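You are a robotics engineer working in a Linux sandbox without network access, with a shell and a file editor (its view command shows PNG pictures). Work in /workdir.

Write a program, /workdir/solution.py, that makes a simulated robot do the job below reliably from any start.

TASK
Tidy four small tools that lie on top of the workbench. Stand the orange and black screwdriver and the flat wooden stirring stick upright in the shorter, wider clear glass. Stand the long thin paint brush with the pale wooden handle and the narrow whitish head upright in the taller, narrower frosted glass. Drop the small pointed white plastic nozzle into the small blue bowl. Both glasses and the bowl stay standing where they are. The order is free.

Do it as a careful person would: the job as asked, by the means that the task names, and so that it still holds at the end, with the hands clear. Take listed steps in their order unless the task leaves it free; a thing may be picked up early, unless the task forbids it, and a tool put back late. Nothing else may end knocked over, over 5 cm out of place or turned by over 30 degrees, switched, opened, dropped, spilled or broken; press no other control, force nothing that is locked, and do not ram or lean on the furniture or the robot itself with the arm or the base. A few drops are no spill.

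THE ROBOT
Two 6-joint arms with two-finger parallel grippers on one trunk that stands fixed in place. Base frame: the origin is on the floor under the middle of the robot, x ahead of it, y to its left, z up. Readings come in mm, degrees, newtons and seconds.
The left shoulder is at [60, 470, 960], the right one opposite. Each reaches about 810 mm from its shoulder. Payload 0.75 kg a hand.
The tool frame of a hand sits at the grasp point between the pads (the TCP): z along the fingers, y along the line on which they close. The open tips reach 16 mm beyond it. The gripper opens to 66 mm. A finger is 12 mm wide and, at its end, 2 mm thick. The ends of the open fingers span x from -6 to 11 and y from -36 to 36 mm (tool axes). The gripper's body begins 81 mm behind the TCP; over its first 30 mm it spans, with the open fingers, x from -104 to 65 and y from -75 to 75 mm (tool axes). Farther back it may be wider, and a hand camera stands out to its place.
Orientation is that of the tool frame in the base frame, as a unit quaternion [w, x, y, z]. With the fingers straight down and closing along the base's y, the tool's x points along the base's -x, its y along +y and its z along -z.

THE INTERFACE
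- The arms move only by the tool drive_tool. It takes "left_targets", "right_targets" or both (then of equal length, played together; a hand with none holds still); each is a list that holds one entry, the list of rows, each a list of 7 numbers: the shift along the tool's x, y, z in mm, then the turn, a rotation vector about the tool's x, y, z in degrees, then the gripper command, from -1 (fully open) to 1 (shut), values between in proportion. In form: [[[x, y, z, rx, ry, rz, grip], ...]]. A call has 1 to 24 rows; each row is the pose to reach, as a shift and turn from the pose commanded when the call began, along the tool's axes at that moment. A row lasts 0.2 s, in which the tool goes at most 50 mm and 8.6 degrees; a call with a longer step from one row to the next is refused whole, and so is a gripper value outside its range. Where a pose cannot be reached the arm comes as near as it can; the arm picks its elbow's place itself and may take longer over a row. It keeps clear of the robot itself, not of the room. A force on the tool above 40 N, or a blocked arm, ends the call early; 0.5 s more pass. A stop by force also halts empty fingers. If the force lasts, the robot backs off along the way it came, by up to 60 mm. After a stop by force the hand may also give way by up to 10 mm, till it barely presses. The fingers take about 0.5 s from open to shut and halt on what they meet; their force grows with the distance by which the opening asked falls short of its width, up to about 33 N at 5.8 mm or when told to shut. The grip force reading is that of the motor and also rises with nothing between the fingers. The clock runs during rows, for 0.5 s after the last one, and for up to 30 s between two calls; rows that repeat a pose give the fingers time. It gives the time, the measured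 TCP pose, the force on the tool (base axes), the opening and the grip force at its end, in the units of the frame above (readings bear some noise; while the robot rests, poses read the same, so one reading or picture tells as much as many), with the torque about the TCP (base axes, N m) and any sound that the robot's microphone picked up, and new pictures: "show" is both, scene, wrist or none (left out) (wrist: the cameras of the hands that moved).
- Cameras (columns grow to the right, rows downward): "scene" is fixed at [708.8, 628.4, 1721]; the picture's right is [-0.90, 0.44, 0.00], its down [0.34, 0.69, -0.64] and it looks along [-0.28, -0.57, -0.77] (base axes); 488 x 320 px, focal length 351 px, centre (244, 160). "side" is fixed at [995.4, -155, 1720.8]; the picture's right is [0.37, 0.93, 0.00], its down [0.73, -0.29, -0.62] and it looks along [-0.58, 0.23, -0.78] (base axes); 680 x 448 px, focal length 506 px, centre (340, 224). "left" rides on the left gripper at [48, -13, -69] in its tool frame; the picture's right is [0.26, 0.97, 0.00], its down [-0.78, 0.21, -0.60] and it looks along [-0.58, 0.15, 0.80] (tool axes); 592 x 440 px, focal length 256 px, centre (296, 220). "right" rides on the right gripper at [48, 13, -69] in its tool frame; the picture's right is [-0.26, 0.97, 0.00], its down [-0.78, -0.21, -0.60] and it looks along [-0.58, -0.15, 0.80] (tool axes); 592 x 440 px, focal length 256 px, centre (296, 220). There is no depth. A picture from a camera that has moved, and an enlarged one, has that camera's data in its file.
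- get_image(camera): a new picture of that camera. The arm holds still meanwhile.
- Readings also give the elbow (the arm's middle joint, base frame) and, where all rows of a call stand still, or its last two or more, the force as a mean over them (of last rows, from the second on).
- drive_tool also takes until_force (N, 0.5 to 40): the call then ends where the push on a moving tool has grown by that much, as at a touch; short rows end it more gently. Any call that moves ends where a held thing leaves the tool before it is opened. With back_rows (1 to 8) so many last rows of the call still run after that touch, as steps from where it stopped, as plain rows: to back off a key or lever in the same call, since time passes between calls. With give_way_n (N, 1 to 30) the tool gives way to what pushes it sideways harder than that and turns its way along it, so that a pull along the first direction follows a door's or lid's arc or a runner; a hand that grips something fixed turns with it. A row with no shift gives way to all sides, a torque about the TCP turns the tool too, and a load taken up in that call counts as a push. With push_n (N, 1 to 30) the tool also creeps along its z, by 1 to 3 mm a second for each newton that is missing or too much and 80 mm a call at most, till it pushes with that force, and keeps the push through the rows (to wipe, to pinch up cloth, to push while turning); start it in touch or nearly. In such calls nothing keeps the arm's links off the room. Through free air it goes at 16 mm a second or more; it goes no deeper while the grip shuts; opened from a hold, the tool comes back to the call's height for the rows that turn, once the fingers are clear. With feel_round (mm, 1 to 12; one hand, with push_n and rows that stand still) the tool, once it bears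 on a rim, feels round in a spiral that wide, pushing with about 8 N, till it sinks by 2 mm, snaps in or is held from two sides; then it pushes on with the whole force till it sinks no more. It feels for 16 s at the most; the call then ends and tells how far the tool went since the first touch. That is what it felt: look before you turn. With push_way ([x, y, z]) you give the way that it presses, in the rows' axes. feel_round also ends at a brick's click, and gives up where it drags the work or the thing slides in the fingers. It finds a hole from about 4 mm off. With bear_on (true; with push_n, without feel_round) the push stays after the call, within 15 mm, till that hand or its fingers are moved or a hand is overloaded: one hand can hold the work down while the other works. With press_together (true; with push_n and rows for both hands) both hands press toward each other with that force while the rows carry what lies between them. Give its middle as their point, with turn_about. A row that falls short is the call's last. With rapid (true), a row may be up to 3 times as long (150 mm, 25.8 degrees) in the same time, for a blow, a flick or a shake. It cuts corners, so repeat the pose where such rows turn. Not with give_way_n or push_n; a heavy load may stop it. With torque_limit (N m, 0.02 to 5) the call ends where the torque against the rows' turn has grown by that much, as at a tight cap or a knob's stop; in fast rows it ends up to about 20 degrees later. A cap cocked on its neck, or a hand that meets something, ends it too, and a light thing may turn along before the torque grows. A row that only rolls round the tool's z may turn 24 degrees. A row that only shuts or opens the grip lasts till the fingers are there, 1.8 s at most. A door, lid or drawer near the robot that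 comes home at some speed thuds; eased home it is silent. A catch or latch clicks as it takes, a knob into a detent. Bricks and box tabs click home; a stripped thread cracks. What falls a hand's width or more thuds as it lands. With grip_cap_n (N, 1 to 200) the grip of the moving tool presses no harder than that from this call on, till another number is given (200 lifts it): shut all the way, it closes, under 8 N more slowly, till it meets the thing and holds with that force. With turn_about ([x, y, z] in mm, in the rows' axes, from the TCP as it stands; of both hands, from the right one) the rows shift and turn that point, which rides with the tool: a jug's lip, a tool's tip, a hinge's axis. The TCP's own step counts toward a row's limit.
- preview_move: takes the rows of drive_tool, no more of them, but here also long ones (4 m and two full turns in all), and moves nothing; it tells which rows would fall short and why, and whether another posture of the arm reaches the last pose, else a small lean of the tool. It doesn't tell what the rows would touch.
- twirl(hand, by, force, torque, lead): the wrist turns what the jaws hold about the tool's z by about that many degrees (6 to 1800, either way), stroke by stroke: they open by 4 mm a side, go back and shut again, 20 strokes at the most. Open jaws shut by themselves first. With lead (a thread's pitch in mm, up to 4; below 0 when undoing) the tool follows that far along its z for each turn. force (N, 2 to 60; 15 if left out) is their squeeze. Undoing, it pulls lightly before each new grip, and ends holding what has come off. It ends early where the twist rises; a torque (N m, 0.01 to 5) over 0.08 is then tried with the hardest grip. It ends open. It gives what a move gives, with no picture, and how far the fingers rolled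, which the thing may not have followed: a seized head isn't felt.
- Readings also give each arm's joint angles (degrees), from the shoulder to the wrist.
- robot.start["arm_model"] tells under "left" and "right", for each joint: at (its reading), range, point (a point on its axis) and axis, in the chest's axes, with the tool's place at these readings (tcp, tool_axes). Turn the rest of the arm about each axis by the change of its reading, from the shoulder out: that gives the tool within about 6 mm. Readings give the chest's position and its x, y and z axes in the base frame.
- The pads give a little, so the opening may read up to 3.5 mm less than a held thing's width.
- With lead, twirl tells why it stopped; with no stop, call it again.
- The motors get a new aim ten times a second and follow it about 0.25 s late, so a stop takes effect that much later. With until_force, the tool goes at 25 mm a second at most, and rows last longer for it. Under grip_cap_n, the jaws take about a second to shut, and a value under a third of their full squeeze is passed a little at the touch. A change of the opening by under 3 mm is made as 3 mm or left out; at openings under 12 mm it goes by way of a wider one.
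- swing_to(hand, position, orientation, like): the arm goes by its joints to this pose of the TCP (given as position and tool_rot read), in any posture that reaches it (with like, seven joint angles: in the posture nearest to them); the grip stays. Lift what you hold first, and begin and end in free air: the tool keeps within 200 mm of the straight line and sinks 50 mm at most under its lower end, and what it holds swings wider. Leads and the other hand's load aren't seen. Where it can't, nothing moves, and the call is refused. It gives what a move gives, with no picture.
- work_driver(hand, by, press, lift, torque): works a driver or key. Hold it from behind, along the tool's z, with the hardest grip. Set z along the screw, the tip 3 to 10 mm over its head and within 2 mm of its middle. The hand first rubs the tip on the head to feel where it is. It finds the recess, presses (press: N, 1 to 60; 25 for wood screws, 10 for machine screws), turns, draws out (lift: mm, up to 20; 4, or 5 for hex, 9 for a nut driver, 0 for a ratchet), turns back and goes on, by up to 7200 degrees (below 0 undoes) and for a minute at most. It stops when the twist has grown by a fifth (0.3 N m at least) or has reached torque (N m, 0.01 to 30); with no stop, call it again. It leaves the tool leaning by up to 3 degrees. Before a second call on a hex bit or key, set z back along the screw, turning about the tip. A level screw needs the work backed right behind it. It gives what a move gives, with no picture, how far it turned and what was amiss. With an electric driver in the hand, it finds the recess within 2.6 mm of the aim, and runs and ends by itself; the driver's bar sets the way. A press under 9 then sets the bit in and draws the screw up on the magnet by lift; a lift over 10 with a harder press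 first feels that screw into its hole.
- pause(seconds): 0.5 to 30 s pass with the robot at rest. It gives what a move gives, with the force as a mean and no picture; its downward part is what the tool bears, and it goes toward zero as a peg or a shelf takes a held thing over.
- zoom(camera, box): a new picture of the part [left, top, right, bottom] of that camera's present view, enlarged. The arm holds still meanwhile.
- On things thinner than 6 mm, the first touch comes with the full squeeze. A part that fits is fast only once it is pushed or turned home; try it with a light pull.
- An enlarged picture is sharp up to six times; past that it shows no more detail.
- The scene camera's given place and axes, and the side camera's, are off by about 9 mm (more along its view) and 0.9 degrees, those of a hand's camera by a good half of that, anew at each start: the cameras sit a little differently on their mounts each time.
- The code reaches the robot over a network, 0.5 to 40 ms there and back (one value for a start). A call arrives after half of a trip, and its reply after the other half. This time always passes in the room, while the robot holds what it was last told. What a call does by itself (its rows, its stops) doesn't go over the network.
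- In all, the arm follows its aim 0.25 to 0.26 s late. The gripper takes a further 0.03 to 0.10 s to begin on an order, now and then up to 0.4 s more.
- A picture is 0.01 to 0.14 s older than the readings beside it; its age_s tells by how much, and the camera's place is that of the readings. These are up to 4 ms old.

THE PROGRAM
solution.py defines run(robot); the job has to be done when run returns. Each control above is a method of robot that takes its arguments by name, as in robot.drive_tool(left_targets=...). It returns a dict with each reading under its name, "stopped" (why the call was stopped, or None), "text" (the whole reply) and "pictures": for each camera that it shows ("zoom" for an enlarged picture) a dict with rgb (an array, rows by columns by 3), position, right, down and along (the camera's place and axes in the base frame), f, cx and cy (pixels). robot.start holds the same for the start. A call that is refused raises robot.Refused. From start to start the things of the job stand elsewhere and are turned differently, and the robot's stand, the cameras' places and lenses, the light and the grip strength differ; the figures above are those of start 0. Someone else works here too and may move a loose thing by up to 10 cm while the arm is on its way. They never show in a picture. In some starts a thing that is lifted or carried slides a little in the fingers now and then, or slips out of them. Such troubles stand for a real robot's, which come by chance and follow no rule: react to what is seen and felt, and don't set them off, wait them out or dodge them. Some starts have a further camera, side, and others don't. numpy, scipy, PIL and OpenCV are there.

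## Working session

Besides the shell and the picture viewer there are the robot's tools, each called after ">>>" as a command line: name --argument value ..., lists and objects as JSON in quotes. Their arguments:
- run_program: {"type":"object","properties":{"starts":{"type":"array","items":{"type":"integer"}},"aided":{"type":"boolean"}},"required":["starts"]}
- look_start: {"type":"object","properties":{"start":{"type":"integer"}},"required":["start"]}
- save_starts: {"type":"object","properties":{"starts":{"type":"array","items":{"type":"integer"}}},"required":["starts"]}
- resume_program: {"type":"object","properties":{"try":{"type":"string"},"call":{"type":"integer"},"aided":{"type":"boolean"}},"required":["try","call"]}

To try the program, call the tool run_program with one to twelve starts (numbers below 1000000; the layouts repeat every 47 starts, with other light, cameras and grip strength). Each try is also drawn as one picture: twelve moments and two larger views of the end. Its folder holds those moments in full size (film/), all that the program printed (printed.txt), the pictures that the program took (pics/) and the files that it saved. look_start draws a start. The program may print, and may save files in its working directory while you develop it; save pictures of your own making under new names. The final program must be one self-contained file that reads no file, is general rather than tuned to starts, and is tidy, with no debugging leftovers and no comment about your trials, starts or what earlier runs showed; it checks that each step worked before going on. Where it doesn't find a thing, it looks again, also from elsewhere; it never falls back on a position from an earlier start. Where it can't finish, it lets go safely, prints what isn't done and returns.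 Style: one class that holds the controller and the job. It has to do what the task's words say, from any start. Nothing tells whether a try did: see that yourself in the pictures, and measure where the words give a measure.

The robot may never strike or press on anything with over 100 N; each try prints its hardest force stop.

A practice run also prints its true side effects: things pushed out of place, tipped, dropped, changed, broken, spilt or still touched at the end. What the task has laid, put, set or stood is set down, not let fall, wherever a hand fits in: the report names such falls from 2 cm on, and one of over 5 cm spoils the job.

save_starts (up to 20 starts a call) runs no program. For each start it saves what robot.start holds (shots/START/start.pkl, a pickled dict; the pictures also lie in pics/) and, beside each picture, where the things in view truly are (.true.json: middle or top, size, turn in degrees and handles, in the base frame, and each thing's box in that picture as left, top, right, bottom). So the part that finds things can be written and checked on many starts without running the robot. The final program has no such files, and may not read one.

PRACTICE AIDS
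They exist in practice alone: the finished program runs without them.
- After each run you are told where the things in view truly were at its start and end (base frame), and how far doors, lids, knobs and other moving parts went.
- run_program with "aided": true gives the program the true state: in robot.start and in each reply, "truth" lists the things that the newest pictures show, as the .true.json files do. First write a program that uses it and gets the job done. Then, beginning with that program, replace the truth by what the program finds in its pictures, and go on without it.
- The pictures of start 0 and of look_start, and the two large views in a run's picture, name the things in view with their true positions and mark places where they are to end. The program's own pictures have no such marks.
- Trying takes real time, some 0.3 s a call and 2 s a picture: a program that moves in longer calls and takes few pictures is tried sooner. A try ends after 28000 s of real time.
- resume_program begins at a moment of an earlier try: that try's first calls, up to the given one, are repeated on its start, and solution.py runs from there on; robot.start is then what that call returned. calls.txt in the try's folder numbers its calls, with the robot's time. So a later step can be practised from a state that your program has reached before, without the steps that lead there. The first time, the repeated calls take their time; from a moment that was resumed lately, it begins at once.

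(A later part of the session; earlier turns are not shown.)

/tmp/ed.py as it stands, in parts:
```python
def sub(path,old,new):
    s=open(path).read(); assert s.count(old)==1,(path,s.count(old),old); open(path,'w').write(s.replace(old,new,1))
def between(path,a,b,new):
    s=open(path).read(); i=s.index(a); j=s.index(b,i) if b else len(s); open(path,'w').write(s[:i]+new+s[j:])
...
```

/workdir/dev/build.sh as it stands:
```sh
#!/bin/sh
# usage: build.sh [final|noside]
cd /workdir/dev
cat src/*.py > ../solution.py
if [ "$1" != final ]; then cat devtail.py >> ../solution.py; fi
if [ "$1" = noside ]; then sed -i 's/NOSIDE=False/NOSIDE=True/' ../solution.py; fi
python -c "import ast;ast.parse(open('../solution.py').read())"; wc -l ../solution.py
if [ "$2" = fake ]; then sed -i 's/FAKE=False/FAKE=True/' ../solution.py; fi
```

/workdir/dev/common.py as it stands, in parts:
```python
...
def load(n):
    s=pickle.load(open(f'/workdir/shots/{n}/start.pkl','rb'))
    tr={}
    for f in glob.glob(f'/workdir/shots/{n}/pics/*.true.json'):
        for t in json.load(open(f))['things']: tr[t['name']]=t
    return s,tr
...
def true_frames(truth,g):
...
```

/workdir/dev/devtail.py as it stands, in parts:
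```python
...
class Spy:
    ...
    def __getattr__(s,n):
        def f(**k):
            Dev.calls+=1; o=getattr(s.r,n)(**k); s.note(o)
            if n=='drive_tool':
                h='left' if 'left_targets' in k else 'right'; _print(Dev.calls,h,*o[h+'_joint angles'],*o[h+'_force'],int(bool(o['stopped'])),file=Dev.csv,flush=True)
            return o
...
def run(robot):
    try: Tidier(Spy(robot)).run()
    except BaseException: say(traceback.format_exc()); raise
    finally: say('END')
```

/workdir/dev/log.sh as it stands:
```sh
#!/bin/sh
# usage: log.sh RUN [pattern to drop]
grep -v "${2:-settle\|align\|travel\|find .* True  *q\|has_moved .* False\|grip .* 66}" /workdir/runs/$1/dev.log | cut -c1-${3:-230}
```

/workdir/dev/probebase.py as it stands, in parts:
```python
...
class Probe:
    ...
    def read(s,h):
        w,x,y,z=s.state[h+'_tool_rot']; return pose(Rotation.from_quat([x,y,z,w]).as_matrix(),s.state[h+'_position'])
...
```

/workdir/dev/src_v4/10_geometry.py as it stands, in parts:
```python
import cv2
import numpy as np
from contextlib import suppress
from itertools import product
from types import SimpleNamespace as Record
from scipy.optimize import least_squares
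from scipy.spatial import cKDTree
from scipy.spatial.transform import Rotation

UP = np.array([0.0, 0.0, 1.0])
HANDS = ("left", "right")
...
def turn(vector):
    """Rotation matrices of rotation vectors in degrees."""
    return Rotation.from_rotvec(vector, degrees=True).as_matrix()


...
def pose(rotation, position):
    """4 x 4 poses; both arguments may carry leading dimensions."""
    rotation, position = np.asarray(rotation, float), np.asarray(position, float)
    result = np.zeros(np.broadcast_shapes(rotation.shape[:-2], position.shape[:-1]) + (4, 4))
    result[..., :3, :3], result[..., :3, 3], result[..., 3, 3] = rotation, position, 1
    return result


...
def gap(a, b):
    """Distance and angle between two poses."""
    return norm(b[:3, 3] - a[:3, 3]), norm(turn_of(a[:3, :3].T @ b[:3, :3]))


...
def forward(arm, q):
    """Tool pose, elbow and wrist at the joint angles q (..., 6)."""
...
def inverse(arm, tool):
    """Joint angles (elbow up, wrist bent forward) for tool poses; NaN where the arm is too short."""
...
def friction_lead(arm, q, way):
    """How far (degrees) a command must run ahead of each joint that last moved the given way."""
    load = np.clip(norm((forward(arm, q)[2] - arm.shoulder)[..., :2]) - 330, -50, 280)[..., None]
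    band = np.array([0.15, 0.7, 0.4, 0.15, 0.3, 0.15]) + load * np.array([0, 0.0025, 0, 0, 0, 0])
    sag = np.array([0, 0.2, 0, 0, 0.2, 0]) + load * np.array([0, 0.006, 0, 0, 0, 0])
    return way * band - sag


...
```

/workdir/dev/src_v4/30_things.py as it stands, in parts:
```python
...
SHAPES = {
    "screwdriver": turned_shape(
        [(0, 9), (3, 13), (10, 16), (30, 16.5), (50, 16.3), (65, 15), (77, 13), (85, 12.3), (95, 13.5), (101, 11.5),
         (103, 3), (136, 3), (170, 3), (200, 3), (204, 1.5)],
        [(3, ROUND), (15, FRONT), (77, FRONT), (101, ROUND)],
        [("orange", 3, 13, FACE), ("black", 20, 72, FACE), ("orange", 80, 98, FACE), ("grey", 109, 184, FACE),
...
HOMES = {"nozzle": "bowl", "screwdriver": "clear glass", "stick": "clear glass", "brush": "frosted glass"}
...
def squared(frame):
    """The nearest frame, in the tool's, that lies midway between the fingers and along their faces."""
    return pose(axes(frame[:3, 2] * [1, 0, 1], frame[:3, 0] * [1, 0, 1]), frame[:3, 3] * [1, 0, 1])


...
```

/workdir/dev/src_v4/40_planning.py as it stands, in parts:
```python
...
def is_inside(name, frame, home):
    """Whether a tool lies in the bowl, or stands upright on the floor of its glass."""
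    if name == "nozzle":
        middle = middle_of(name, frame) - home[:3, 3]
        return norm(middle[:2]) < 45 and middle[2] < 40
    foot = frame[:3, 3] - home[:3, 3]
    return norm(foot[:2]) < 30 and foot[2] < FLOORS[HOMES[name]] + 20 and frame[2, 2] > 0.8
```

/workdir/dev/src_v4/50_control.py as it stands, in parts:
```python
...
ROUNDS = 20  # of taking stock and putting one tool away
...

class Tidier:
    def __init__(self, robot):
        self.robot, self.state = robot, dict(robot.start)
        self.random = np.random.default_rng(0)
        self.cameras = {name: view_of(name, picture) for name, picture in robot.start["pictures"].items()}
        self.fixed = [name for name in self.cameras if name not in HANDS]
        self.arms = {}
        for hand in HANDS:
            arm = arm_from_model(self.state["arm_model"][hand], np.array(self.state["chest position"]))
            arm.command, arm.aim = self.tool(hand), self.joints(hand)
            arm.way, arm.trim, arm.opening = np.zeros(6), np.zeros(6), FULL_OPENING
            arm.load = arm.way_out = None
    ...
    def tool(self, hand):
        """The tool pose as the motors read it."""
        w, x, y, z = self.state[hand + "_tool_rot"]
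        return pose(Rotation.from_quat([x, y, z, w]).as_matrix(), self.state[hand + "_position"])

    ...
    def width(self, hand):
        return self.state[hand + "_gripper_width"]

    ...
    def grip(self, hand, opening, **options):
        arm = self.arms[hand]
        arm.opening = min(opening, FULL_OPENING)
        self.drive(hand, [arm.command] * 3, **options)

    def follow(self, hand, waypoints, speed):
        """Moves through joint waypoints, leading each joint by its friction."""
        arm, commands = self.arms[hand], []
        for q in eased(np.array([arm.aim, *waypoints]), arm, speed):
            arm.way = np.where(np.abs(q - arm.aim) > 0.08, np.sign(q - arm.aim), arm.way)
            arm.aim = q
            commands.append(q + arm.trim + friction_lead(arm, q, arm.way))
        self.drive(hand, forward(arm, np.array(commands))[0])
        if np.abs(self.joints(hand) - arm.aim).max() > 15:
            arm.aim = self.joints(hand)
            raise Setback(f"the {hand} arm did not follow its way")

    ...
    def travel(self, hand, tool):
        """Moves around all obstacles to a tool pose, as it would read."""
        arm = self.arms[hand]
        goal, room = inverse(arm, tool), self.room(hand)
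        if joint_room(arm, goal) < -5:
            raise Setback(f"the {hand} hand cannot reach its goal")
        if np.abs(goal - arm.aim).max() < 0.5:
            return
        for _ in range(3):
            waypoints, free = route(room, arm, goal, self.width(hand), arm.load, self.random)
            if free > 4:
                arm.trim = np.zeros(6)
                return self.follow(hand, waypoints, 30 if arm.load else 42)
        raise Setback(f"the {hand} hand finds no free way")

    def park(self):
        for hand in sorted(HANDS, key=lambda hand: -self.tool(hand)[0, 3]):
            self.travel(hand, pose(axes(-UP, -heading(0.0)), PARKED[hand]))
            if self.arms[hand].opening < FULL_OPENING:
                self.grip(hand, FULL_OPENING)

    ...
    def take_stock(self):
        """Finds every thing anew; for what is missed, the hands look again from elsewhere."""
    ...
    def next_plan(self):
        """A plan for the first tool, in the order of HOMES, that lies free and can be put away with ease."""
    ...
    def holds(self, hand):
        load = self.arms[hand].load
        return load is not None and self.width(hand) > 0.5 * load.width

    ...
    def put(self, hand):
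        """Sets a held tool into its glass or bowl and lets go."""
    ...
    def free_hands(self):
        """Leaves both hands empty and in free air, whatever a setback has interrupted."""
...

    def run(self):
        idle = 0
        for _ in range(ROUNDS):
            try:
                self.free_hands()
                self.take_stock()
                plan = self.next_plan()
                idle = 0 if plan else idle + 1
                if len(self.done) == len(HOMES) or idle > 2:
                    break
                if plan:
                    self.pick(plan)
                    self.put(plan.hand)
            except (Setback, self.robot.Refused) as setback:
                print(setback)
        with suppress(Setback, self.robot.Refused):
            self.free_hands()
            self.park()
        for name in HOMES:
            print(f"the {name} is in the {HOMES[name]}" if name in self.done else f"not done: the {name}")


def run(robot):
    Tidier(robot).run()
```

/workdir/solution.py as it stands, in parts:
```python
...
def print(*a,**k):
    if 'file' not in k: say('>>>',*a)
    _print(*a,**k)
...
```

```bash
cd /workdir; python dev/sum.py 018; grep -n "find screw\|looking again\|find brush" runs/018_start95/dev.log | cut -c1-220 | head; echo; sh dev/log.sh 018_start108 'settle|align|travel' 200 | grep -n -i "screw\|load\|PUT\|brush\|grip" | tail -60 | cut -c1-200
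```

```text
 95 held err/q br3/0.44 no5/0.42 sc4/0.54 st1/0.57 views 3 | first bo84 fr53 cl63 br69 st72 no80 sc64 | in br57 no73 sc54 st48 | F26 noalign 0
 99 held err/q br2/0.48 no8/0.30 sc4/0.58 st1/0.48 views 3 | first bo81 fr60 cl61 br72 sc71 st67 no79 | in br44 no51 sc50 st59 | F29 noalign 0
104 held err/q br2/0.42 no7/0.41 sc4/0.58 st2/0.53 views 3 | first bo83 fr56 cl66 br70 sc67 st72 no87 | in br44 no63 sc49 st56 | F31 noalign 0
108 held err/q br3/0.49 no11/0.31 sc5/0.50 st9/0.52 views 2 | first bo84 fr56 cl67 br74 sc75 st71 no92 | in br38 no74 sc46 st53 | F25 noalign 4
15:[25 t21 c21] find brush True   q0.56/s3.6 q0.69/s3.7 q0.68/s3.7 q0.68/s3.7 err [ 3.  1. -1.] tilt 78 true [410.0, 354.0, 923.0] tilt 78 z [880.0, 967.0]
16:[25 t21 c26] find screwdriver False  1 q0.39/s2.1 q0.36/s2.9 q0.44/s2.1 q0.45/s2.2 q0.39/s2.1 q0.36/s2.9   true [363.0, 238.0, 895.0] tilt 1 z [877.0, 913.0]
19:[25 t21 c30] >>> looking again for screwdriver
24:[29 t57 c34] find screwdriver True   q0.64/s5.4 q0.46/s3.7 q0.48/s3.6 q0.49/s3.6 err [ 3. -0. -5.] tilt 95 true [363.0, 238.0, 895.0] tilt 1 z [877.0, 913.0]
82:[103 t143 c43] find brush True   q0.74/s1.9 err [ 3.  3. -0.] tilt 77 true [410.0, 354.0, 923.0] tilt 78 z [880.0, 967.0]
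83:[103 t143 c43] find screwdriver True   q0.62/s2.2 err [ 2.  0. -5.] tilt 96 true [363.0, 238.0, 895.0] tilt 1 z [877.0, 913.0]
160:[199 t233 c67] find brush True done 20 q0.58/s2.7 err [ 4.  2. -0.] tilt 8 true [597.0, 252.0, 1028.0] tilt 8 z [884.0, 1171.0]
161:[199 t233 c68] find screwdriver True   q0.61/s2.3 err [ 4. -1. -5.] tilt 95 true [363.0, 238.0, 895.0] tilt 0 z [880.0, 911.0]
239:[301 t325 c86] find brush True done 32 q0.57/s2.8 err [ 4.  2. -1.] tilt 8 true [597.0, 252.0, 1028.0] tilt 8 z [884.0, 1171.0]
240:[301 t325 c86] find screwdriver True done 33 q0.72/s2.6 err [ 8. -1.  1.] tilt 0 true [464.0, 105.0, 993.0] tilt 93 z [891.0, 1096.0]

35:[42 t64 c28] PUT
56:[67 t81 c32]   load True 7 ce q 0.43 d [-3.  1. -2.] [-0.  0.  0.] foot [ 15.   3. 133.] err [ 7. -4. -5.] w15.0
61:[73 t85 c33]   load True 8 ce q 0.31 d [0. 0. 0.] [-0.  0. -0.] foot [11. -2. 79.] err [ 7. -4. -6.] w15.0
63:[75 t89 c33]   grip right 40 -> 40.3 0.0 tcp [ 648.8 -147.3  941.7]
65:[78 t96 c33]   grip right 66.0 -> 65.9 0.0 tcp [ 248.8 -472.8 1200.5]
74:[89 t106 c34] find brush True   q0.72/s2.0 err [ 2.  3. -0.] tilt 75 true [459.0, 360.0, 922.0] tilt 75 z [871.0, 973.0]
75:[89 t106 c35] find screwdriver True   q0.71/s2.6 err [ 2.  0. -4.] tilt 93 true [401.0, 137.0, 895.0] tilt 0 z [880.0, 911.0]
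80:[91 t113 c38] plan screwdriver ('left', np.float64(0.7), 'at', array([  7.4,   0. , 123.7]), 'z', [-0.94, -0.0, -0.34], 'x', [-0.3, 0.0, 0.9], False)
81:[91 t113 c38] PICK screwdriver
85:[96 t120 c38]   has_moved brush False 10 q0.67/s0.9 [-1.  -0.9 -0.1] 2
87:[96 t120 c39]   has_moved screwdriver False 12 q0.73/s1.9 [-0.2  0.5 -0.1] 2
91:[100 t123 c39]   has_moved screwdriver False 13 q0.69/s1.9 [ 0.2  0.4 -0.4] 2
92:[101 t125 c39]   grip left 28 -> 27.9 0.1 tcp [399.8 173.7 928.4]
94:[103 t128 c39]   grip left 0 -> 4.9 29.1 tcp [398.6 159.1 897.8]
96:[106 t130 c40]   load True 14 ec q 0.73 d [-2.  2.  0.] [ 0. -0. -0.] foot [-111.    2.   92.] err [ 1.  1. -5.] w4.9
97:[106 t130 c40] PUT
118:[135 t155 c45]   load True 16 eci q 0.54 d [3. 2. 0.] [ 1. -0. -0.] foot [ 11.   8. 137.] err [ 3. -2.  2.] w5.1
123:[142 t159 c46]   load True 17 eci q 0.52 d [-0.  2. -1.] [ 1. -0.  0.] foot [  8.   1. 110.] err [ 4. -2.  0.] w5.1
128:[149 t162 c47]   load True 18 eci q 0.54 d [1. 1. 0.] [ 0. -1.  0.] foot [ 8.  2. 77.] err [ 3. -3.  0.] w5.1
133:[154 t164 c48]   load True 19 eci q 0.50 d [ 0.  1. -1.] [ 0. -0. -0.] foot [ 7.  1. 31.] err [ 3. -3.  1.] w5.1
135:[156 t168 c48]   grip left 28 -> 28.1 0.2 tcp [ 528.4   82.4 1017.1]
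137:[159 t176 c48]   grip left 66.0 -> 65.9 0.0 tcp [ 243.1  468.  1201.7]
146:[170 t186 c49] find brush True   q0.75/s2.1 err [ 3.  3. -0.] tilt 75 true [459.0, 360.0, 922.0] tilt 75 z [871.0, 973.0]
147:[170 t186 c50] find screwdriver True done 20 q0.64/s1.4 err [ 3. -3.  4.] tilt 1 true [523.0, 75.0, 993.0] tilt 93 z [891.0, 1096.0]
163:[180 t202 c51]   grip left 48 -> 48.1 0.0 tcp [435.3  -9.5 923. ]
165:[184 t206 c51]   grip left 0 -> 23.0 29.3 tcp [457.5 -14.3 899.7]
167:[187 t208 c51]   load True 24 ec q 0.51 d [-11.   0.   0.] [-1.  2.  0.] foot [101. -52.  45.] err [14.  3. -3.] w22.8
168:[187 t208 c51] PUT
181:[203 t222 c56] find screwdriver True done 26 q-0.08/s2.8 q0.46/s2.9 q0.29/s2.5 q0.14/s2.6 q-0.01/s2.5 err [ 6. 10. -1.] tilt 8 true [523.0, 75.0, 993.0] tilt 93 z [891.0, 1096.0]
190:[216 t239 c58]   load True 27 eci q 0.58 d [ 8. -6.  3.] [-1. -2.  2.] foot [-42.  42. 139.] err [ 3.  3. -7.] w22.8
195:[223 t242 c59]   load True 28 eci q 0.52 d [-1. -3.  5.] [-1.  0.  1.] foot [-25.   6. 139.] err [ 3.  1. -2.] w22.8
200:[230 t244 c60]   load True 29 eci q 0.54 d [ 1. -3.  3.] [-1. -0.  1.] foot [-22.   8. 115.] err [3. 1. 1.] w22.8
205:[235 t246 c61]   load True 30 eci q 0.54 d [ 0. -5.  3.] [-2. -0.  1.] foot [-18.  10.  78.] err [2. 1. 4.] w22.8
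210:[242 t250 c62]   load True 31 eci q 0.53 d [ 0. -4. -1.] [-1. -0.  1.] foot [-10.   7.  30.] err [3. 0. 2.] w22.8
215:[247 t252 c63]   load True 32 eci q 0.54 d [ 0. -3. -1.] [-1.  0.  1.] foot [-15.   5.  29.] err [2. 1. 1.] w22.8
217:[249 t256 c63]   grip left 48 -> 47.9 0.1 tcp [ 474.5   81.9 1087.3]
219:[253 t266 c63]   grip left 66.0 -> 65.7 0.1 tcp [ 248.5  460.  1191.5]
228:[264 t276 c65] find brush True   q0.70/s1.9 err [0. 4. 0.] tilt 75 true [460.0, 359.0, 922.0] tilt 75 z [871.0, 973.0]
229:[264 t276 c66] find screwdriver True done 33 q0.19/s1.2 q0.62/s1.6 q0.41/s1.4 q0.44/s1.6 q0.35/s1.3 err [ 2. -3.  0.] tilt 9 true [539.0, 77.0, 993.0] tilt 92 z [889.0, 1097.0]
234:[266 t286 c71] plan brush ('left', np.float64(0.5), 'at', array([  0.,   0., 142.]), 'z', [-0.94, -0.0, -0.34], 'x', [-0.3, 0.0, 0.9], False)
235:[266 t286 c71] PICK brush
239:[270 t292 c72]   has_moved brush False 36 q0.66/s1.6 [ 0.1  0.1 -0.1] 2
243:[273 t295 c73]   has_moved brush False 37 q0.61/s1.4 [-0.2  0.1 -0.6] 2
244:[274 t297 c73]   grip left 44 -> 43.9 0.0 tcp [459.9 365.6 956.8]
246:[276 t300 c73]   grip left 0 -> 15.8 29.2 tcp [459.7 361.5 922.4]
248:[279 t302 c73]   load True 38 ec q 0.54 d [-2.  2.  1.] [ 1.  0. -0.] foot [-146. -113.   94.] err [0. 4. 0.] w15.8
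249:[279 t302 c73] PUT
270:[308 t322 c80]   load True 40 eci q 0.50 0.51 d [-14.   2.  -0.] [1. 6. 0.] foot [ 12.  24. 146.] err [2. 3. 3.] w15.4
275:[316 t326 c81]   load True 41 eci q 0.53 d [-1.  2. -1.] [0. 1. 0.] foot [ -2.   4. 153.] err [2. 3. 3.] w15.2
280:[325 t331 c82]   load True 42 eci q 0.52 d [-0.  2. -0.] [ 0.  0. -0.] foot [ -1.   9. 123.] err [2. 4. 2.] w15.2
285:[332 t332 c83]   load True 43 eci q 0.53 d [0. 2. 1.] [ 0. -0.  0.] foot [ -3.   6. 125.] err [2. 3. 2.] w15.2
290:[339 t336 c85]   load True 44 eci q 0.49 0.50 d [-0.  3.  0.] [ 1.  0. -0.] foot [ 3.  8. 85.] err [1. 2. 3.] w15.2
295:[346 t340 c87]   load True 45 eci q 0.49 0.49 d [ 0.  1. -1.] [ 0. -0. -0.] foot [ 2.  5. 26.] err [1. 3. 2.] w15.2
300:[353 t344 c88]   load True 46 eci q 0.51 d [1. 3. 2.] [ 1. -1.  0.] foot [ 3.  7. 28.] err [1. 3. 3.] w15.2
302:[356 t348 c88]   grip left 44 -> 44.3 0.1 tcp [ 610.2  356.8 1027.1]
304:[359 t357 c88]   grip left 66.0 -> 65.9 0.0 tcp [ 245.2  462.8 1187.9]
313:[370 t366 c91] find brush True done 47 q0.23/s2.0 q0.21/s2.0 q0.38/s2.0 q0.30/s2.0 q0.38/s2.0 q0.32/s2.0 err [0. 4. 4.] tilt 14 true [591.0, 331.0, 1025.0] tilt 15 z [883.0, 1167.0]
314:[370 t366 c92] find screwdriver True done 48 q0.68/s1.3 err [ 2. -3.  0.] tilt 9 true [539.0, 77.0, 993.0] tilt 92 z [889.0, 1097.0]
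320:[372 t377 c93] >>> the screwdriver is in the clear glass
322:[372 t377 c93] >>> the brush is in the frosted glass
```

View /workdir/runs/018_start108/film.png

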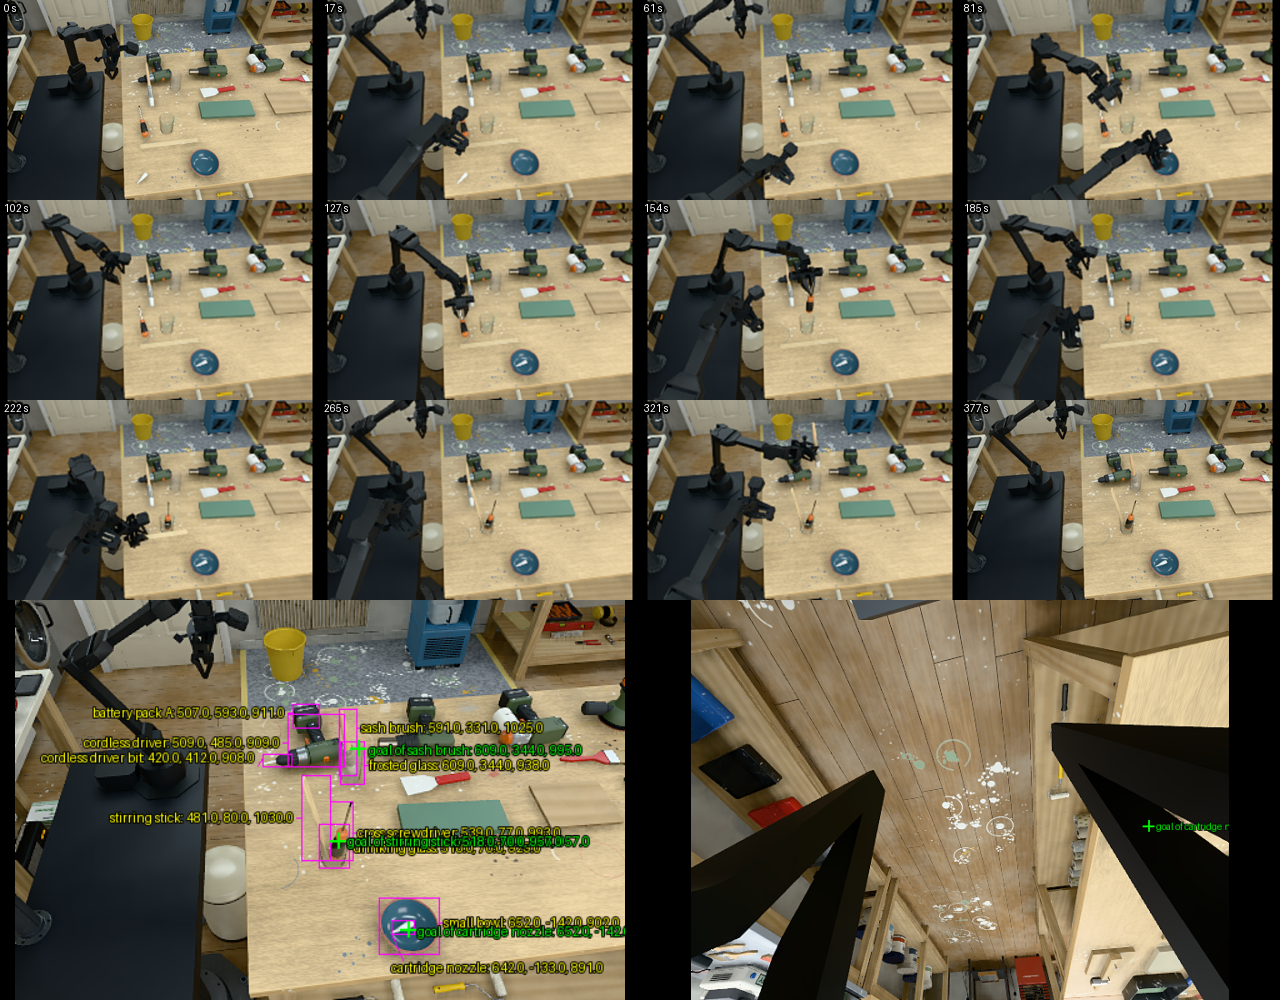

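```bash
cd /workdir/dev; sh build.sh final; awk 'length>120{print FILENAME": "FNR": "length}' src/*.py; python - <<'E'
import ast,re,collections
src=open('/workdir/solution.py').read(); tree=ast.parse(src)
words=collections.Counter(re.findall(r'\w+',src))
names=set()
for n in ast.walk(tree):
    if isinstance(n,(ast.FunctionDef,ast.ClassDef)): names.add(n.name)
    if isinstance(n,ast.Name) and isinstance(n.ctx,ast.Store): names.add(n.id)
    if isinstance(n,ast.alias): names.add(n.asname or n.name)
    if isinstance(n,ast.Attribute) and isinstance(n.ctx,ast.Store): names.add(n.attr)
    if isinstance(n,ast.keyword) and n.arg: names.add(n.arg)
print('once:',[n for n in names if words[n]<2])
# unused locals / args
for f in ast.walk(tree):
    if isinstance(f,ast.FunctionDef):
        st={n.id for n in ast.walk(f) if isinstance(n,ast.Name) and isinstance(n.ctx,ast.Store)}|{a.arg for a in f.args.args}
        ld={n.id for n in ast.walk(f) if isinstance(n,ast.Name) and isinstance(n.ctx,ast.Load)}
        u=st-ld-{'_','self'}
        if u: print(f.name,u)
print([f.name for f in ast.walk(tree) if isinstance(f,ast.FunctionDef) and not ast.get_docstring(f)])
E
grep -n -i "start\|trial\|run \|debug\|todo" ../solution.py | cut -c1-150; python -c "import scipy,numpy,cv2;print(scipy.__version__,numpy.__version__,cv2.__version__)"; sed -n 1,40p t_plan.py
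```

```text
1647 ../solution.py
once: ['maxIters', 'reverse', 'invalid', 'endpoint', 'box', 'ksize', '__init__', 'flags', 'default', 'confidence', 'nan', 'max_nfev']
['norm', 'unit', 'ring', 'turn_of', 'shifted', 'other_hand', 'arm_from_model', 'forearm_axes', 'inside', 'blur', 'merge', 'line', 'glass_shape', 'middle_of', 'ramp', 'grid', 'within', 'merit', 'fingertips', 'run', 'misfit', 'misfit', 'surface', '__init__', 'joints', 'width', 'grip', 'park', 'skin_of', 'fixed_views', 'learn_error', 'area_points', 'fit_in_place', 'inside', 'holds', 'load_points', 'check_hold', 'let_go', 'run', 'goal', 'goal', 'misfit']
149:    """How far (degrees) a command must run ahead of each joint that last moved the given way."""
157:    """Rows of joint angles through the waypoints, starting and ending gently."""
307:    start, best = view.frame, (0, view.frame)
310:        view.frame = pose(turn(change) @ start[:3, :3], start[:3, 3])
320:                errors = (project(view, targets, nudged(start, x))[0] - pixels) / noise
323:            guess = np.concatenate([turn_of(view.frame[:3, :3] @ start[:3, :3].T), (view.frame - start)[:3, 3]])
324:            view.frame = nudged(start, least_squares(misfit, guess, method="lm").x)
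413:def line(start, end):
414:    return np.linspace(start, end, 13)[1::2]
517:    run = np.gradient(pixels, axis=2)
752:    run = np.concatenate([[0], np.cumsum(norm(np.diff(profile, axis=0)))])
985:        self.robot, self.state = robot, dict(robot.start)
987:        self.cameras = {name: view_of(name, picture) for name, picture in robot.start["pictures"].items()}
1.16.1 2.3.5 4.12.0
import sys,time
from common import *
src(globals())
class R:
    def __init__(s,st): s.start=st
for n in eval(sys.argv[1]):
    st,tr=load(n); T=Tidier(R(st))
    T.things=true_frames(tr.values(),globals()); T.found=set(T.things); out=''
    if len(T.things)<7: print(n,'missing',set(TN)-set(T.things)); continue
    if 1<=n<=12:
        G=reg(n); v=G['fixed']+G['hand']; T.area=bench_area(v,G['H']); T.things=pickle.load(open('/tmp/truthfit.pkl','rb'))[n]; T.height=G['H']
        T.clutter=clutter(v,G['H'],T.area,np.concatenate([T.skin_of(k) for k in T.things])); out=str(T.area[:,0])
    for h in HANDS: T.arms[h].aim=inverse(T.arms[h],pose(axes(-UP,-heading(0.0)),PARKED[h]))
    t=time.time()
    while True:
        p=T.next_plan()
        if not p: break
        L=Record(name=p.name,frame=np.linalg.inv(p.grip),opening=p.opening); c,rest=T.placing(p.hand,L,T.rooms(p.hand,p.name),T.rests_of(p.name))
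        out+=f' | {p.name[:5]} {p.hand[0]} {p.cost:4.1f}/{c:4.1f} @{p.grip[2,3]:3.0f} s{np.degrees(np.arcsin(-p.grip[2,2])):3.0f} r{np.degrees(np.arctan2(p.grip[1,2],-p.grip[0,2])):3.0f}'
        a=T.arms[p.hand]; out+=' e%.0f,%.0f'%(min(inverse(a,backed(p.frame@p.grip,np.array([0,45,90.])))[:,2]),min(inverse(a,T.tool_for(p.hand,np.array([rest,raised(p.name,rest)]),L))[:,2]))
        T.things[p.name]=rest; T.done.add(p.name)
    print(n,out,'MISSING '+str(set(HOMES)-T.done) if len(T.done)<4 else '','%.0fs'%(time.time()-t),flush=True)
```

```bash
cd /workdir/dev; cat common.py | head -40; cat > t_fuzz.py <<'E'
"""control-flow fuzz with a mock robot: usage t_fuzz.py mode seeds ; mode blind = grey pictures, chaos = random stops"""
import sys,time,traceback
from common import *
src(globals())
class Mock:
    class Refused(Exception): pass
    def __init__(s,st,rng,p):
        s.start=st; s.rng=rng; s.p=p; s.T=None; s.calls=0; s.st={k:v for k,v in st.items() if k!='pictures'}
    def bind(s,T):
        s.T=T; s.cmd={h:T.tool(h) for h in HANDS}; s.now=dict(s.cmd)
    def drive_tool(s,**k):
        s.calls+=1; h='left' if 'left_targets' in k else 'right'; rows=np.array(k[h+'_targets'][0]); assert np.isfinite(rows).all() and len(rows)<=24
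        P=pose(turn(rows[:,3:6]),rows[:,:3]); prev=np.eye(4)
        for q in P:
            d,a=gap(prev,q); assert d<=50 and a<=8.6,(d,a); prev=q
        stop=s.rng.random()<s.p; i=s.rng.integers(len(P)) if stop else -1
        if s.rng.random()<s.p/5: raise s.Refused('refused')
        s.cmd[h]=s.cmd[h]@P[i]; arm=s.T.arms[h]; q=inverse(arm,s.cmd[h])
        if np.isfinite(q).all(): q=np.clip(q-friction_lead(arm,q,arm.way),arm.range[:,0],arm.range[:,1]); s.now[h]=forward(arm,q)[0]; s.st[h+'_joint angles']=np.insert(q,2,0).tolist()
        if stop: s.cmd[h]=s.now[h]
        x,y,z,w=Rotation.from_matrix(s.now[h][:3,:3]).as_quat(); s.st[h+'_tool_rot']=[w,x,y,z]; s.st[h+'_position']=s.now[h][:3,3].tolist()
        o=(1-rows[-1,6])*33
        if o>0: s.st[h+'_gripper_width']=o
        elif s.st[h+'_gripper_width']>26 and s.T.plan_now is not None:
            p=s.T.plan_now; sh=SHAPES[p.name]; s.st[h+'_gripper_width']=min(2*np.interp(p.grip[2,3],sh.heights,sh.radii)-1,25.9)
        elif s.rng.random()<s.p/3: s.st[h+'_gripper_width']=0
        return {**s.st,'stopped':'force' if stop else None}
    def pic(s,c):
        p=dict(s.start['pictures'][c]); p['rgb']=np.full_like(p['rgb'],120)
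        if c in HANDS:
            F=s.now[c]@s.T.arms[c].given_mount; p.update(right=F[:3,0],down=F[:3,1],along=F[:3,2],position=F[:3,3])
        return p
    def get_image(s,camera): return {'pictures':{camera:s.pic(camera)}}
    def zoom(s,camera,box):
        p=s.pic(camera); k=p['rgb'].shape[1]/(box[2]-box[0]); p.update(f=p['f']*k,cx=(p['cx']-box[0])*k,cy=(p['cy']-box[1])*k); return {'pictures':{'zoom':p}}
class Chaos(Tidier):
    plan_now=None
    def survey(s): s.map=0; return []
    def fixed_views(s,*a): return []
    def aligned_views(s,h): return []
    def find(s,name,views):
        s.found.discard(name); s.done.discard(name)
        if s.rng.random()<2*s.robot.p: return False
        if name not in s.things or (name not in s.handled and s.rng.random()<.5): s.things[name]=s.truth[name]
        if name in HOMES and s.things[name][2,3]>s.height+45 and name not in s.delivered: s.things[name]=s.truth[name]
        s.found.add(name)
        if name in HOMES and HOMES[name] in s.found and is_inside(name,s.things[name],s.things[HOMES[name]]): s.done.add(name)
        return True
    def has_moved(s,n,v): return s.rng.random()<2*s.robot.p
    def refit_load(s,h,v):
        if s.rng.random()<2*s.robot.p:
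            L=s.arms[h].load; L.frame=squared(pose(turn([0,s.rng.normal(0,25),0]),s.rng.normal(0,6,3))@L.frame); return False
        return True
    def pick(s,plan): s.plan_now=plan; super().pick(plan)
for n in eval(sys.argv[2]):
    st,tr=load(n%36); rng=np.random.default_rng(n); M=Mock(st,rng,0 if sys.argv[1]=='blind' else [0.01,0.04,0.1][n%3])
    T=(Tidier if sys.argv[1]=='blind' else Chaos)(M); T.plan_now=None; M.bind(T); T.rng=rng; T.truth=true_frames(tr.values(),globals()); t=time.time()
    if len(T.truth)<7: continue
    out=[]; print=lambda *a: out.append(' '.join(map(str,a)))
    try: T.run()
    except Exception: out.append(traceback.format_exc())
    del print
    import collections,re
    print(n,M.p,M.calls,'%.0fs'%(time.time()-t),'HOLDING' if any(T.holds(h) for h in HANDS) else '','WAYOUT' if any(a.way_out is not None for a in T.arms.values()) else '',out[-1] if 'Traceback' in out[-1] else [o for o in out if 'not done' in o],dict(collections.Counter(re.sub(r'.*hand ','',o) for o in out if 'finds no' in o or 'cannot' in o or 'not follow' in o)),flush=True)
E
export OMP_NUM_THREADS=1; (timeout 500 python t_fuzz.py blind '[0]' > /tmp/f1.txt 2>&1 &) ; timeout 550 python t_fuzz.py chaos 'range(9)'; cat /tmp/f1.txt
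```

```text
import pickle, json, glob, os, numpy as np, cv2
def load(n):
    s=pickle.load(open(f'/workdir/shots/{n}/start.pkl','rb'))
    tr={}
    for f in glob.glob(f'/workdir/shots/{n}/pics/*.true.json'):
        for t in json.load(open(f))['things']: tr[t['name']]=t
    return s,tr
def sheet(ims,cols,path,scale=1):
    h=max(i.shape[0] for i in ims); w=max(i.shape[1] for i in ims)
    rows=(len(ims)+cols-1)//cols
    S=np.zeros((rows*h,cols*w,3),np.uint8)
    for k,i in enumerate(ims):
        if i.ndim==2: i=np.dstack([i]*3)
        S[k//cols*h:k//cols*h+i.shape[0],k%cols*w:k%cols*w+i.shape[1]]=i
    if scale!=1: S=cv2.resize(S,None,fx=scale,fy=scale,interpolation=cv2.INTER_CUBIC if scale>1 else cv2.INTER_AREA)
    cv2.imwrite(path,S[...,::-1])
np.set_printoptions(precision=1,suppress=True,linewidth=220)
def src(g,*names):
    for f in sorted(glob.glob('/workdir/dev/src/*.py')):
        if not names or os.path.basename(f)[:2] in names: exec(compile(open(f).read(),f,'exec'),g)
def survey(n): return pickle.load(open(f'/workdir/runs/009_start{n}/survey.pkl','rb'))
TN={'screwdriver':'cross screwdriver','brush':'sash brush','stick':'stirring stick','nozzle':'cartridge nozzle','clear glass':'drinking glass','frosted glass':'frosted glass','bowl':'small bowl'}
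def true_frames(truth,g):
    T={t['name']:t for t in truth}; out={}
    for k,n in TN.items():
        if n not in T: continue
        t=T[n]; c=np.array(t['centre']); L=g['SHAPES'][k].length; h=g['heading'](np.array(float(t['yaw']))); UP=g['UP']
        if k=='screwdriver': z=g['unit'](h-.047*UP); c=c+[0,0,-3.5]
        elif k=='brush':
            e=np.radians(90-t['tilt']); z=g['heading'](np.array(t['yaw']-90.))*np.cos(e)+UP*np.sin(e)
        elif k in('stick','nozzle'): z=h; c=c+[0,0,.5]
        else: z=UP
        out[k]=g['pose'](g['axes'](z,UP if z is not UP else np.array([1.,0,0])),c-z*L/2)
    return out
def reg(n): return pickle.load(open(f'/tmp/reg{n}.pkl','rb'))
def overlay(g,view,shape,frame,size=200,span=None):
    F=g['facing'](shape,frame[None],view.frame[:3,3]); px=g['pixels_of'](view,F,shape.outline.reshape(-1,3))[0]
    lo,hi=px.min(0),px.max(0); c=(lo+hi)/2; s=size/(span or (max(hi-lo)*1.25+10))
    if not np.isfinite(s) or not g['inside'](view,c,-30): return np.zeros((size,size,3),np.uint8)
    M=np.array([[s,0,size/2-s*c[0]],[0,s,size/2-s*c[1]]],np.float64)
0 0.01 112 9s   [] {}
1 0.04 234 60s   ['not done: the nozzle', 'not done: the stick'] {'finds no way to put the screwdriver away': 1}
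2 0.1 179 35s   ['not done: the screwdriver', 'not done: the stick', 'not done: the brush'] {}
3 0.01 121 9s   [] {}
4 0.04 354 26s   ['not done: the nozzle'] {'finds no way to put the nozzle away': 1}
5 0.1 172 38s   ['not done: the nozzle', 'not done: the screwdriver', 'not done: the stick', 'not done: the brush'] {}
6 0.01 129 8s   [] {}
7 0.04 236 27s   [] {'finds no way to put the stick away': 1}
8 0.1 225 48s HOLDING  ['not done: the nozzle', 'not done: the screwdriver', 'not done: the stick', 'not done: the brush'] {}
```

```bash
cd /workdir/dev; sleep 120; cat /tmp/f1.txt; ps aux | grep t_fuzz | head -3
```

```text
agent     7012  0.0  0.0   7696  3264 ?        S    11:22   0:00 timeout 500 python t_fuzz.py blind [0]
agent     7035  0.0  0.0   4320  2700 ?        S    11:28   0:00 grep t_fuzz
```

```bash
cd /workdir/dev; pkill -f t_fuzz; python - <<'E'
from ed import *
s=open(G).read()
open(G,'w').write('''"""Puts four small tools on a workbench away: three upright into two glasses, and a nozzle into a bowl.

The cameras' views are aligned on the bench's grain, which also shows how far each soft arm is from its readings.
Things are found by fitting their shapes and colours to these views. One hand carries a tool while the other one
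watches it go in, and after every step the whole bench is looked over anew. Lengths are in mm, angles in degrees.
"""
'''+s.replace('''import cv2
import numpy as np
from contextlib import suppress
from itertools import product
from types import SimpleNamespace as Record
''','''from contextlib import suppress
from itertools import product
from types import SimpleNamespace as Record

import cv2
import numpy as np
'''))
sub(K,'''class Tidier:
    def __init__''','''class Tidier:
    """Moves the arms, keeps track of the things on the bench and does the job."""

    def __init__''')
between(K,"    def run(self):","def run(robot):",'''    def run(self):
        """Puts one tool away after another until a new look shows them all in place, or nothing more can be done."""
        troubles, idle = (Setback, self.robot.Refused, ValueError), 0
        for _ in range(ROUNDS):
            try:
                self.free_hands()
                self.take_stock()
                plan = self.next_plan()
                idle = 0 if plan else idle + 1
                if len(self.done) == len(HOMES) or idle > 2:
                    break
                if plan:
                    self.pick(plan)
                    self.put(plan.hand)
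            except troubles as trouble:
                print(trouble)
        for _ in range(8):
            with suppress(*troubles):
                self.free_hands()
                self.park()
                break
        for name in HOMES:
            print(f"the {name} is in the {HOMES[name]}" if name in self.done else f"not done: the {name}")


''')
E
cat ed.py; tail -36 src/50_control.py; export OMP_NUM_THREADS=1; (nohup python t_fuzz.py blind '[0]' > /tmp/f1.txt 2>&1 &) ; timeout 500 python t_fuzz.py chaos '[8,11,14,17,20,13,16]'
```

```text
def sub(path,old,new):
    s=open(path).read(); assert s.count(old)==1,(path,s.count(old),old); open(path,'w').write(s.replace(old,new,1))
def between(path,a,b,new):
    s=open(path).read(); i=s.index(a); j=s.index(b,i) if b else len(s); open(path,'w').write(s[:i]+new+s[j:])
G,C,T,P,K=['/workdir/dev/src/'+n for n in ('10_geometry.py','20_cameras.py','30_things.py','40_planning.py','50_control.py')]
D='/workdir/dev/devtail.py'
            if self.holds(hand):
                self.back_out(hand)
                self.lay_down(hand)
            elif arm.load:
                self.let_go(hand, backed(self.tool(hand), 60))
            elif arm.way_out is not None:
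                self.grip(hand, max(arm.opening, self.width(hand) + 15, 40), grip_cap_n=200)
                self.back_out(hand)

    def run(self):
        """Puts one tool away after another until a new look shows them all in place, or nothing more can be done."""
        troubles, idle = (Setback, self.robot.Refused, ValueError), 0
        for _ in range(ROUNDS):
            try:
                self.free_hands()
                self.take_stock()
                plan = self.next_plan()
                idle = 0 if plan else idle + 1
                if len(self.done) == len(HOMES) or idle > 2:
                    break
                if plan:
                    self.pick(plan)
                    self.put(plan.hand)
            except troubles as trouble:
                print(trouble)
        for _ in range(8):
            with suppress(*troubles):
                self.free_hands()
                self.park()
                break
        for name in HOMES:
            print(f"the {name} is in the {HOMES[name]}" if name in self.done else f"not done: the {name}")


def run(robot):
    Tidier(robot).run()
8 0.1 233 46s   ['not done: the nozzle', 'not done: the screwdriver', 'not done: the stick', 'not done: the brush'] {}
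11 0.1 136 28s   ['not done: the nozzle', 'not done: the screwdriver', 'not done: the stick', 'not done: the brush'] {}
14 0.1 207 33s   ['not done: the nozzle', 'not done: the stick'] {}
17 0.1 129 31s   ['not done: the nozzle', 'not done: the screwdriver', 'not done: the stick', 'not done: the brush'] {}
20 0.1 173 56s   ['not done: the screwdriver', 'not done: the stick', 'not done: the brush'] {}
13 0.04 246 26s   ['not done: the stick'] {'finds no way to put the stick away': 1}
16 0.04 253 53s   [] {}
```

```bash
cd /workdir/dev; sh build.sh noside; grep -n "NOSIDE=" ../solution.py
```

```text
1777 ../solution.py
1668:    NOSIDE=True; FAKE=False; kept=set()
```

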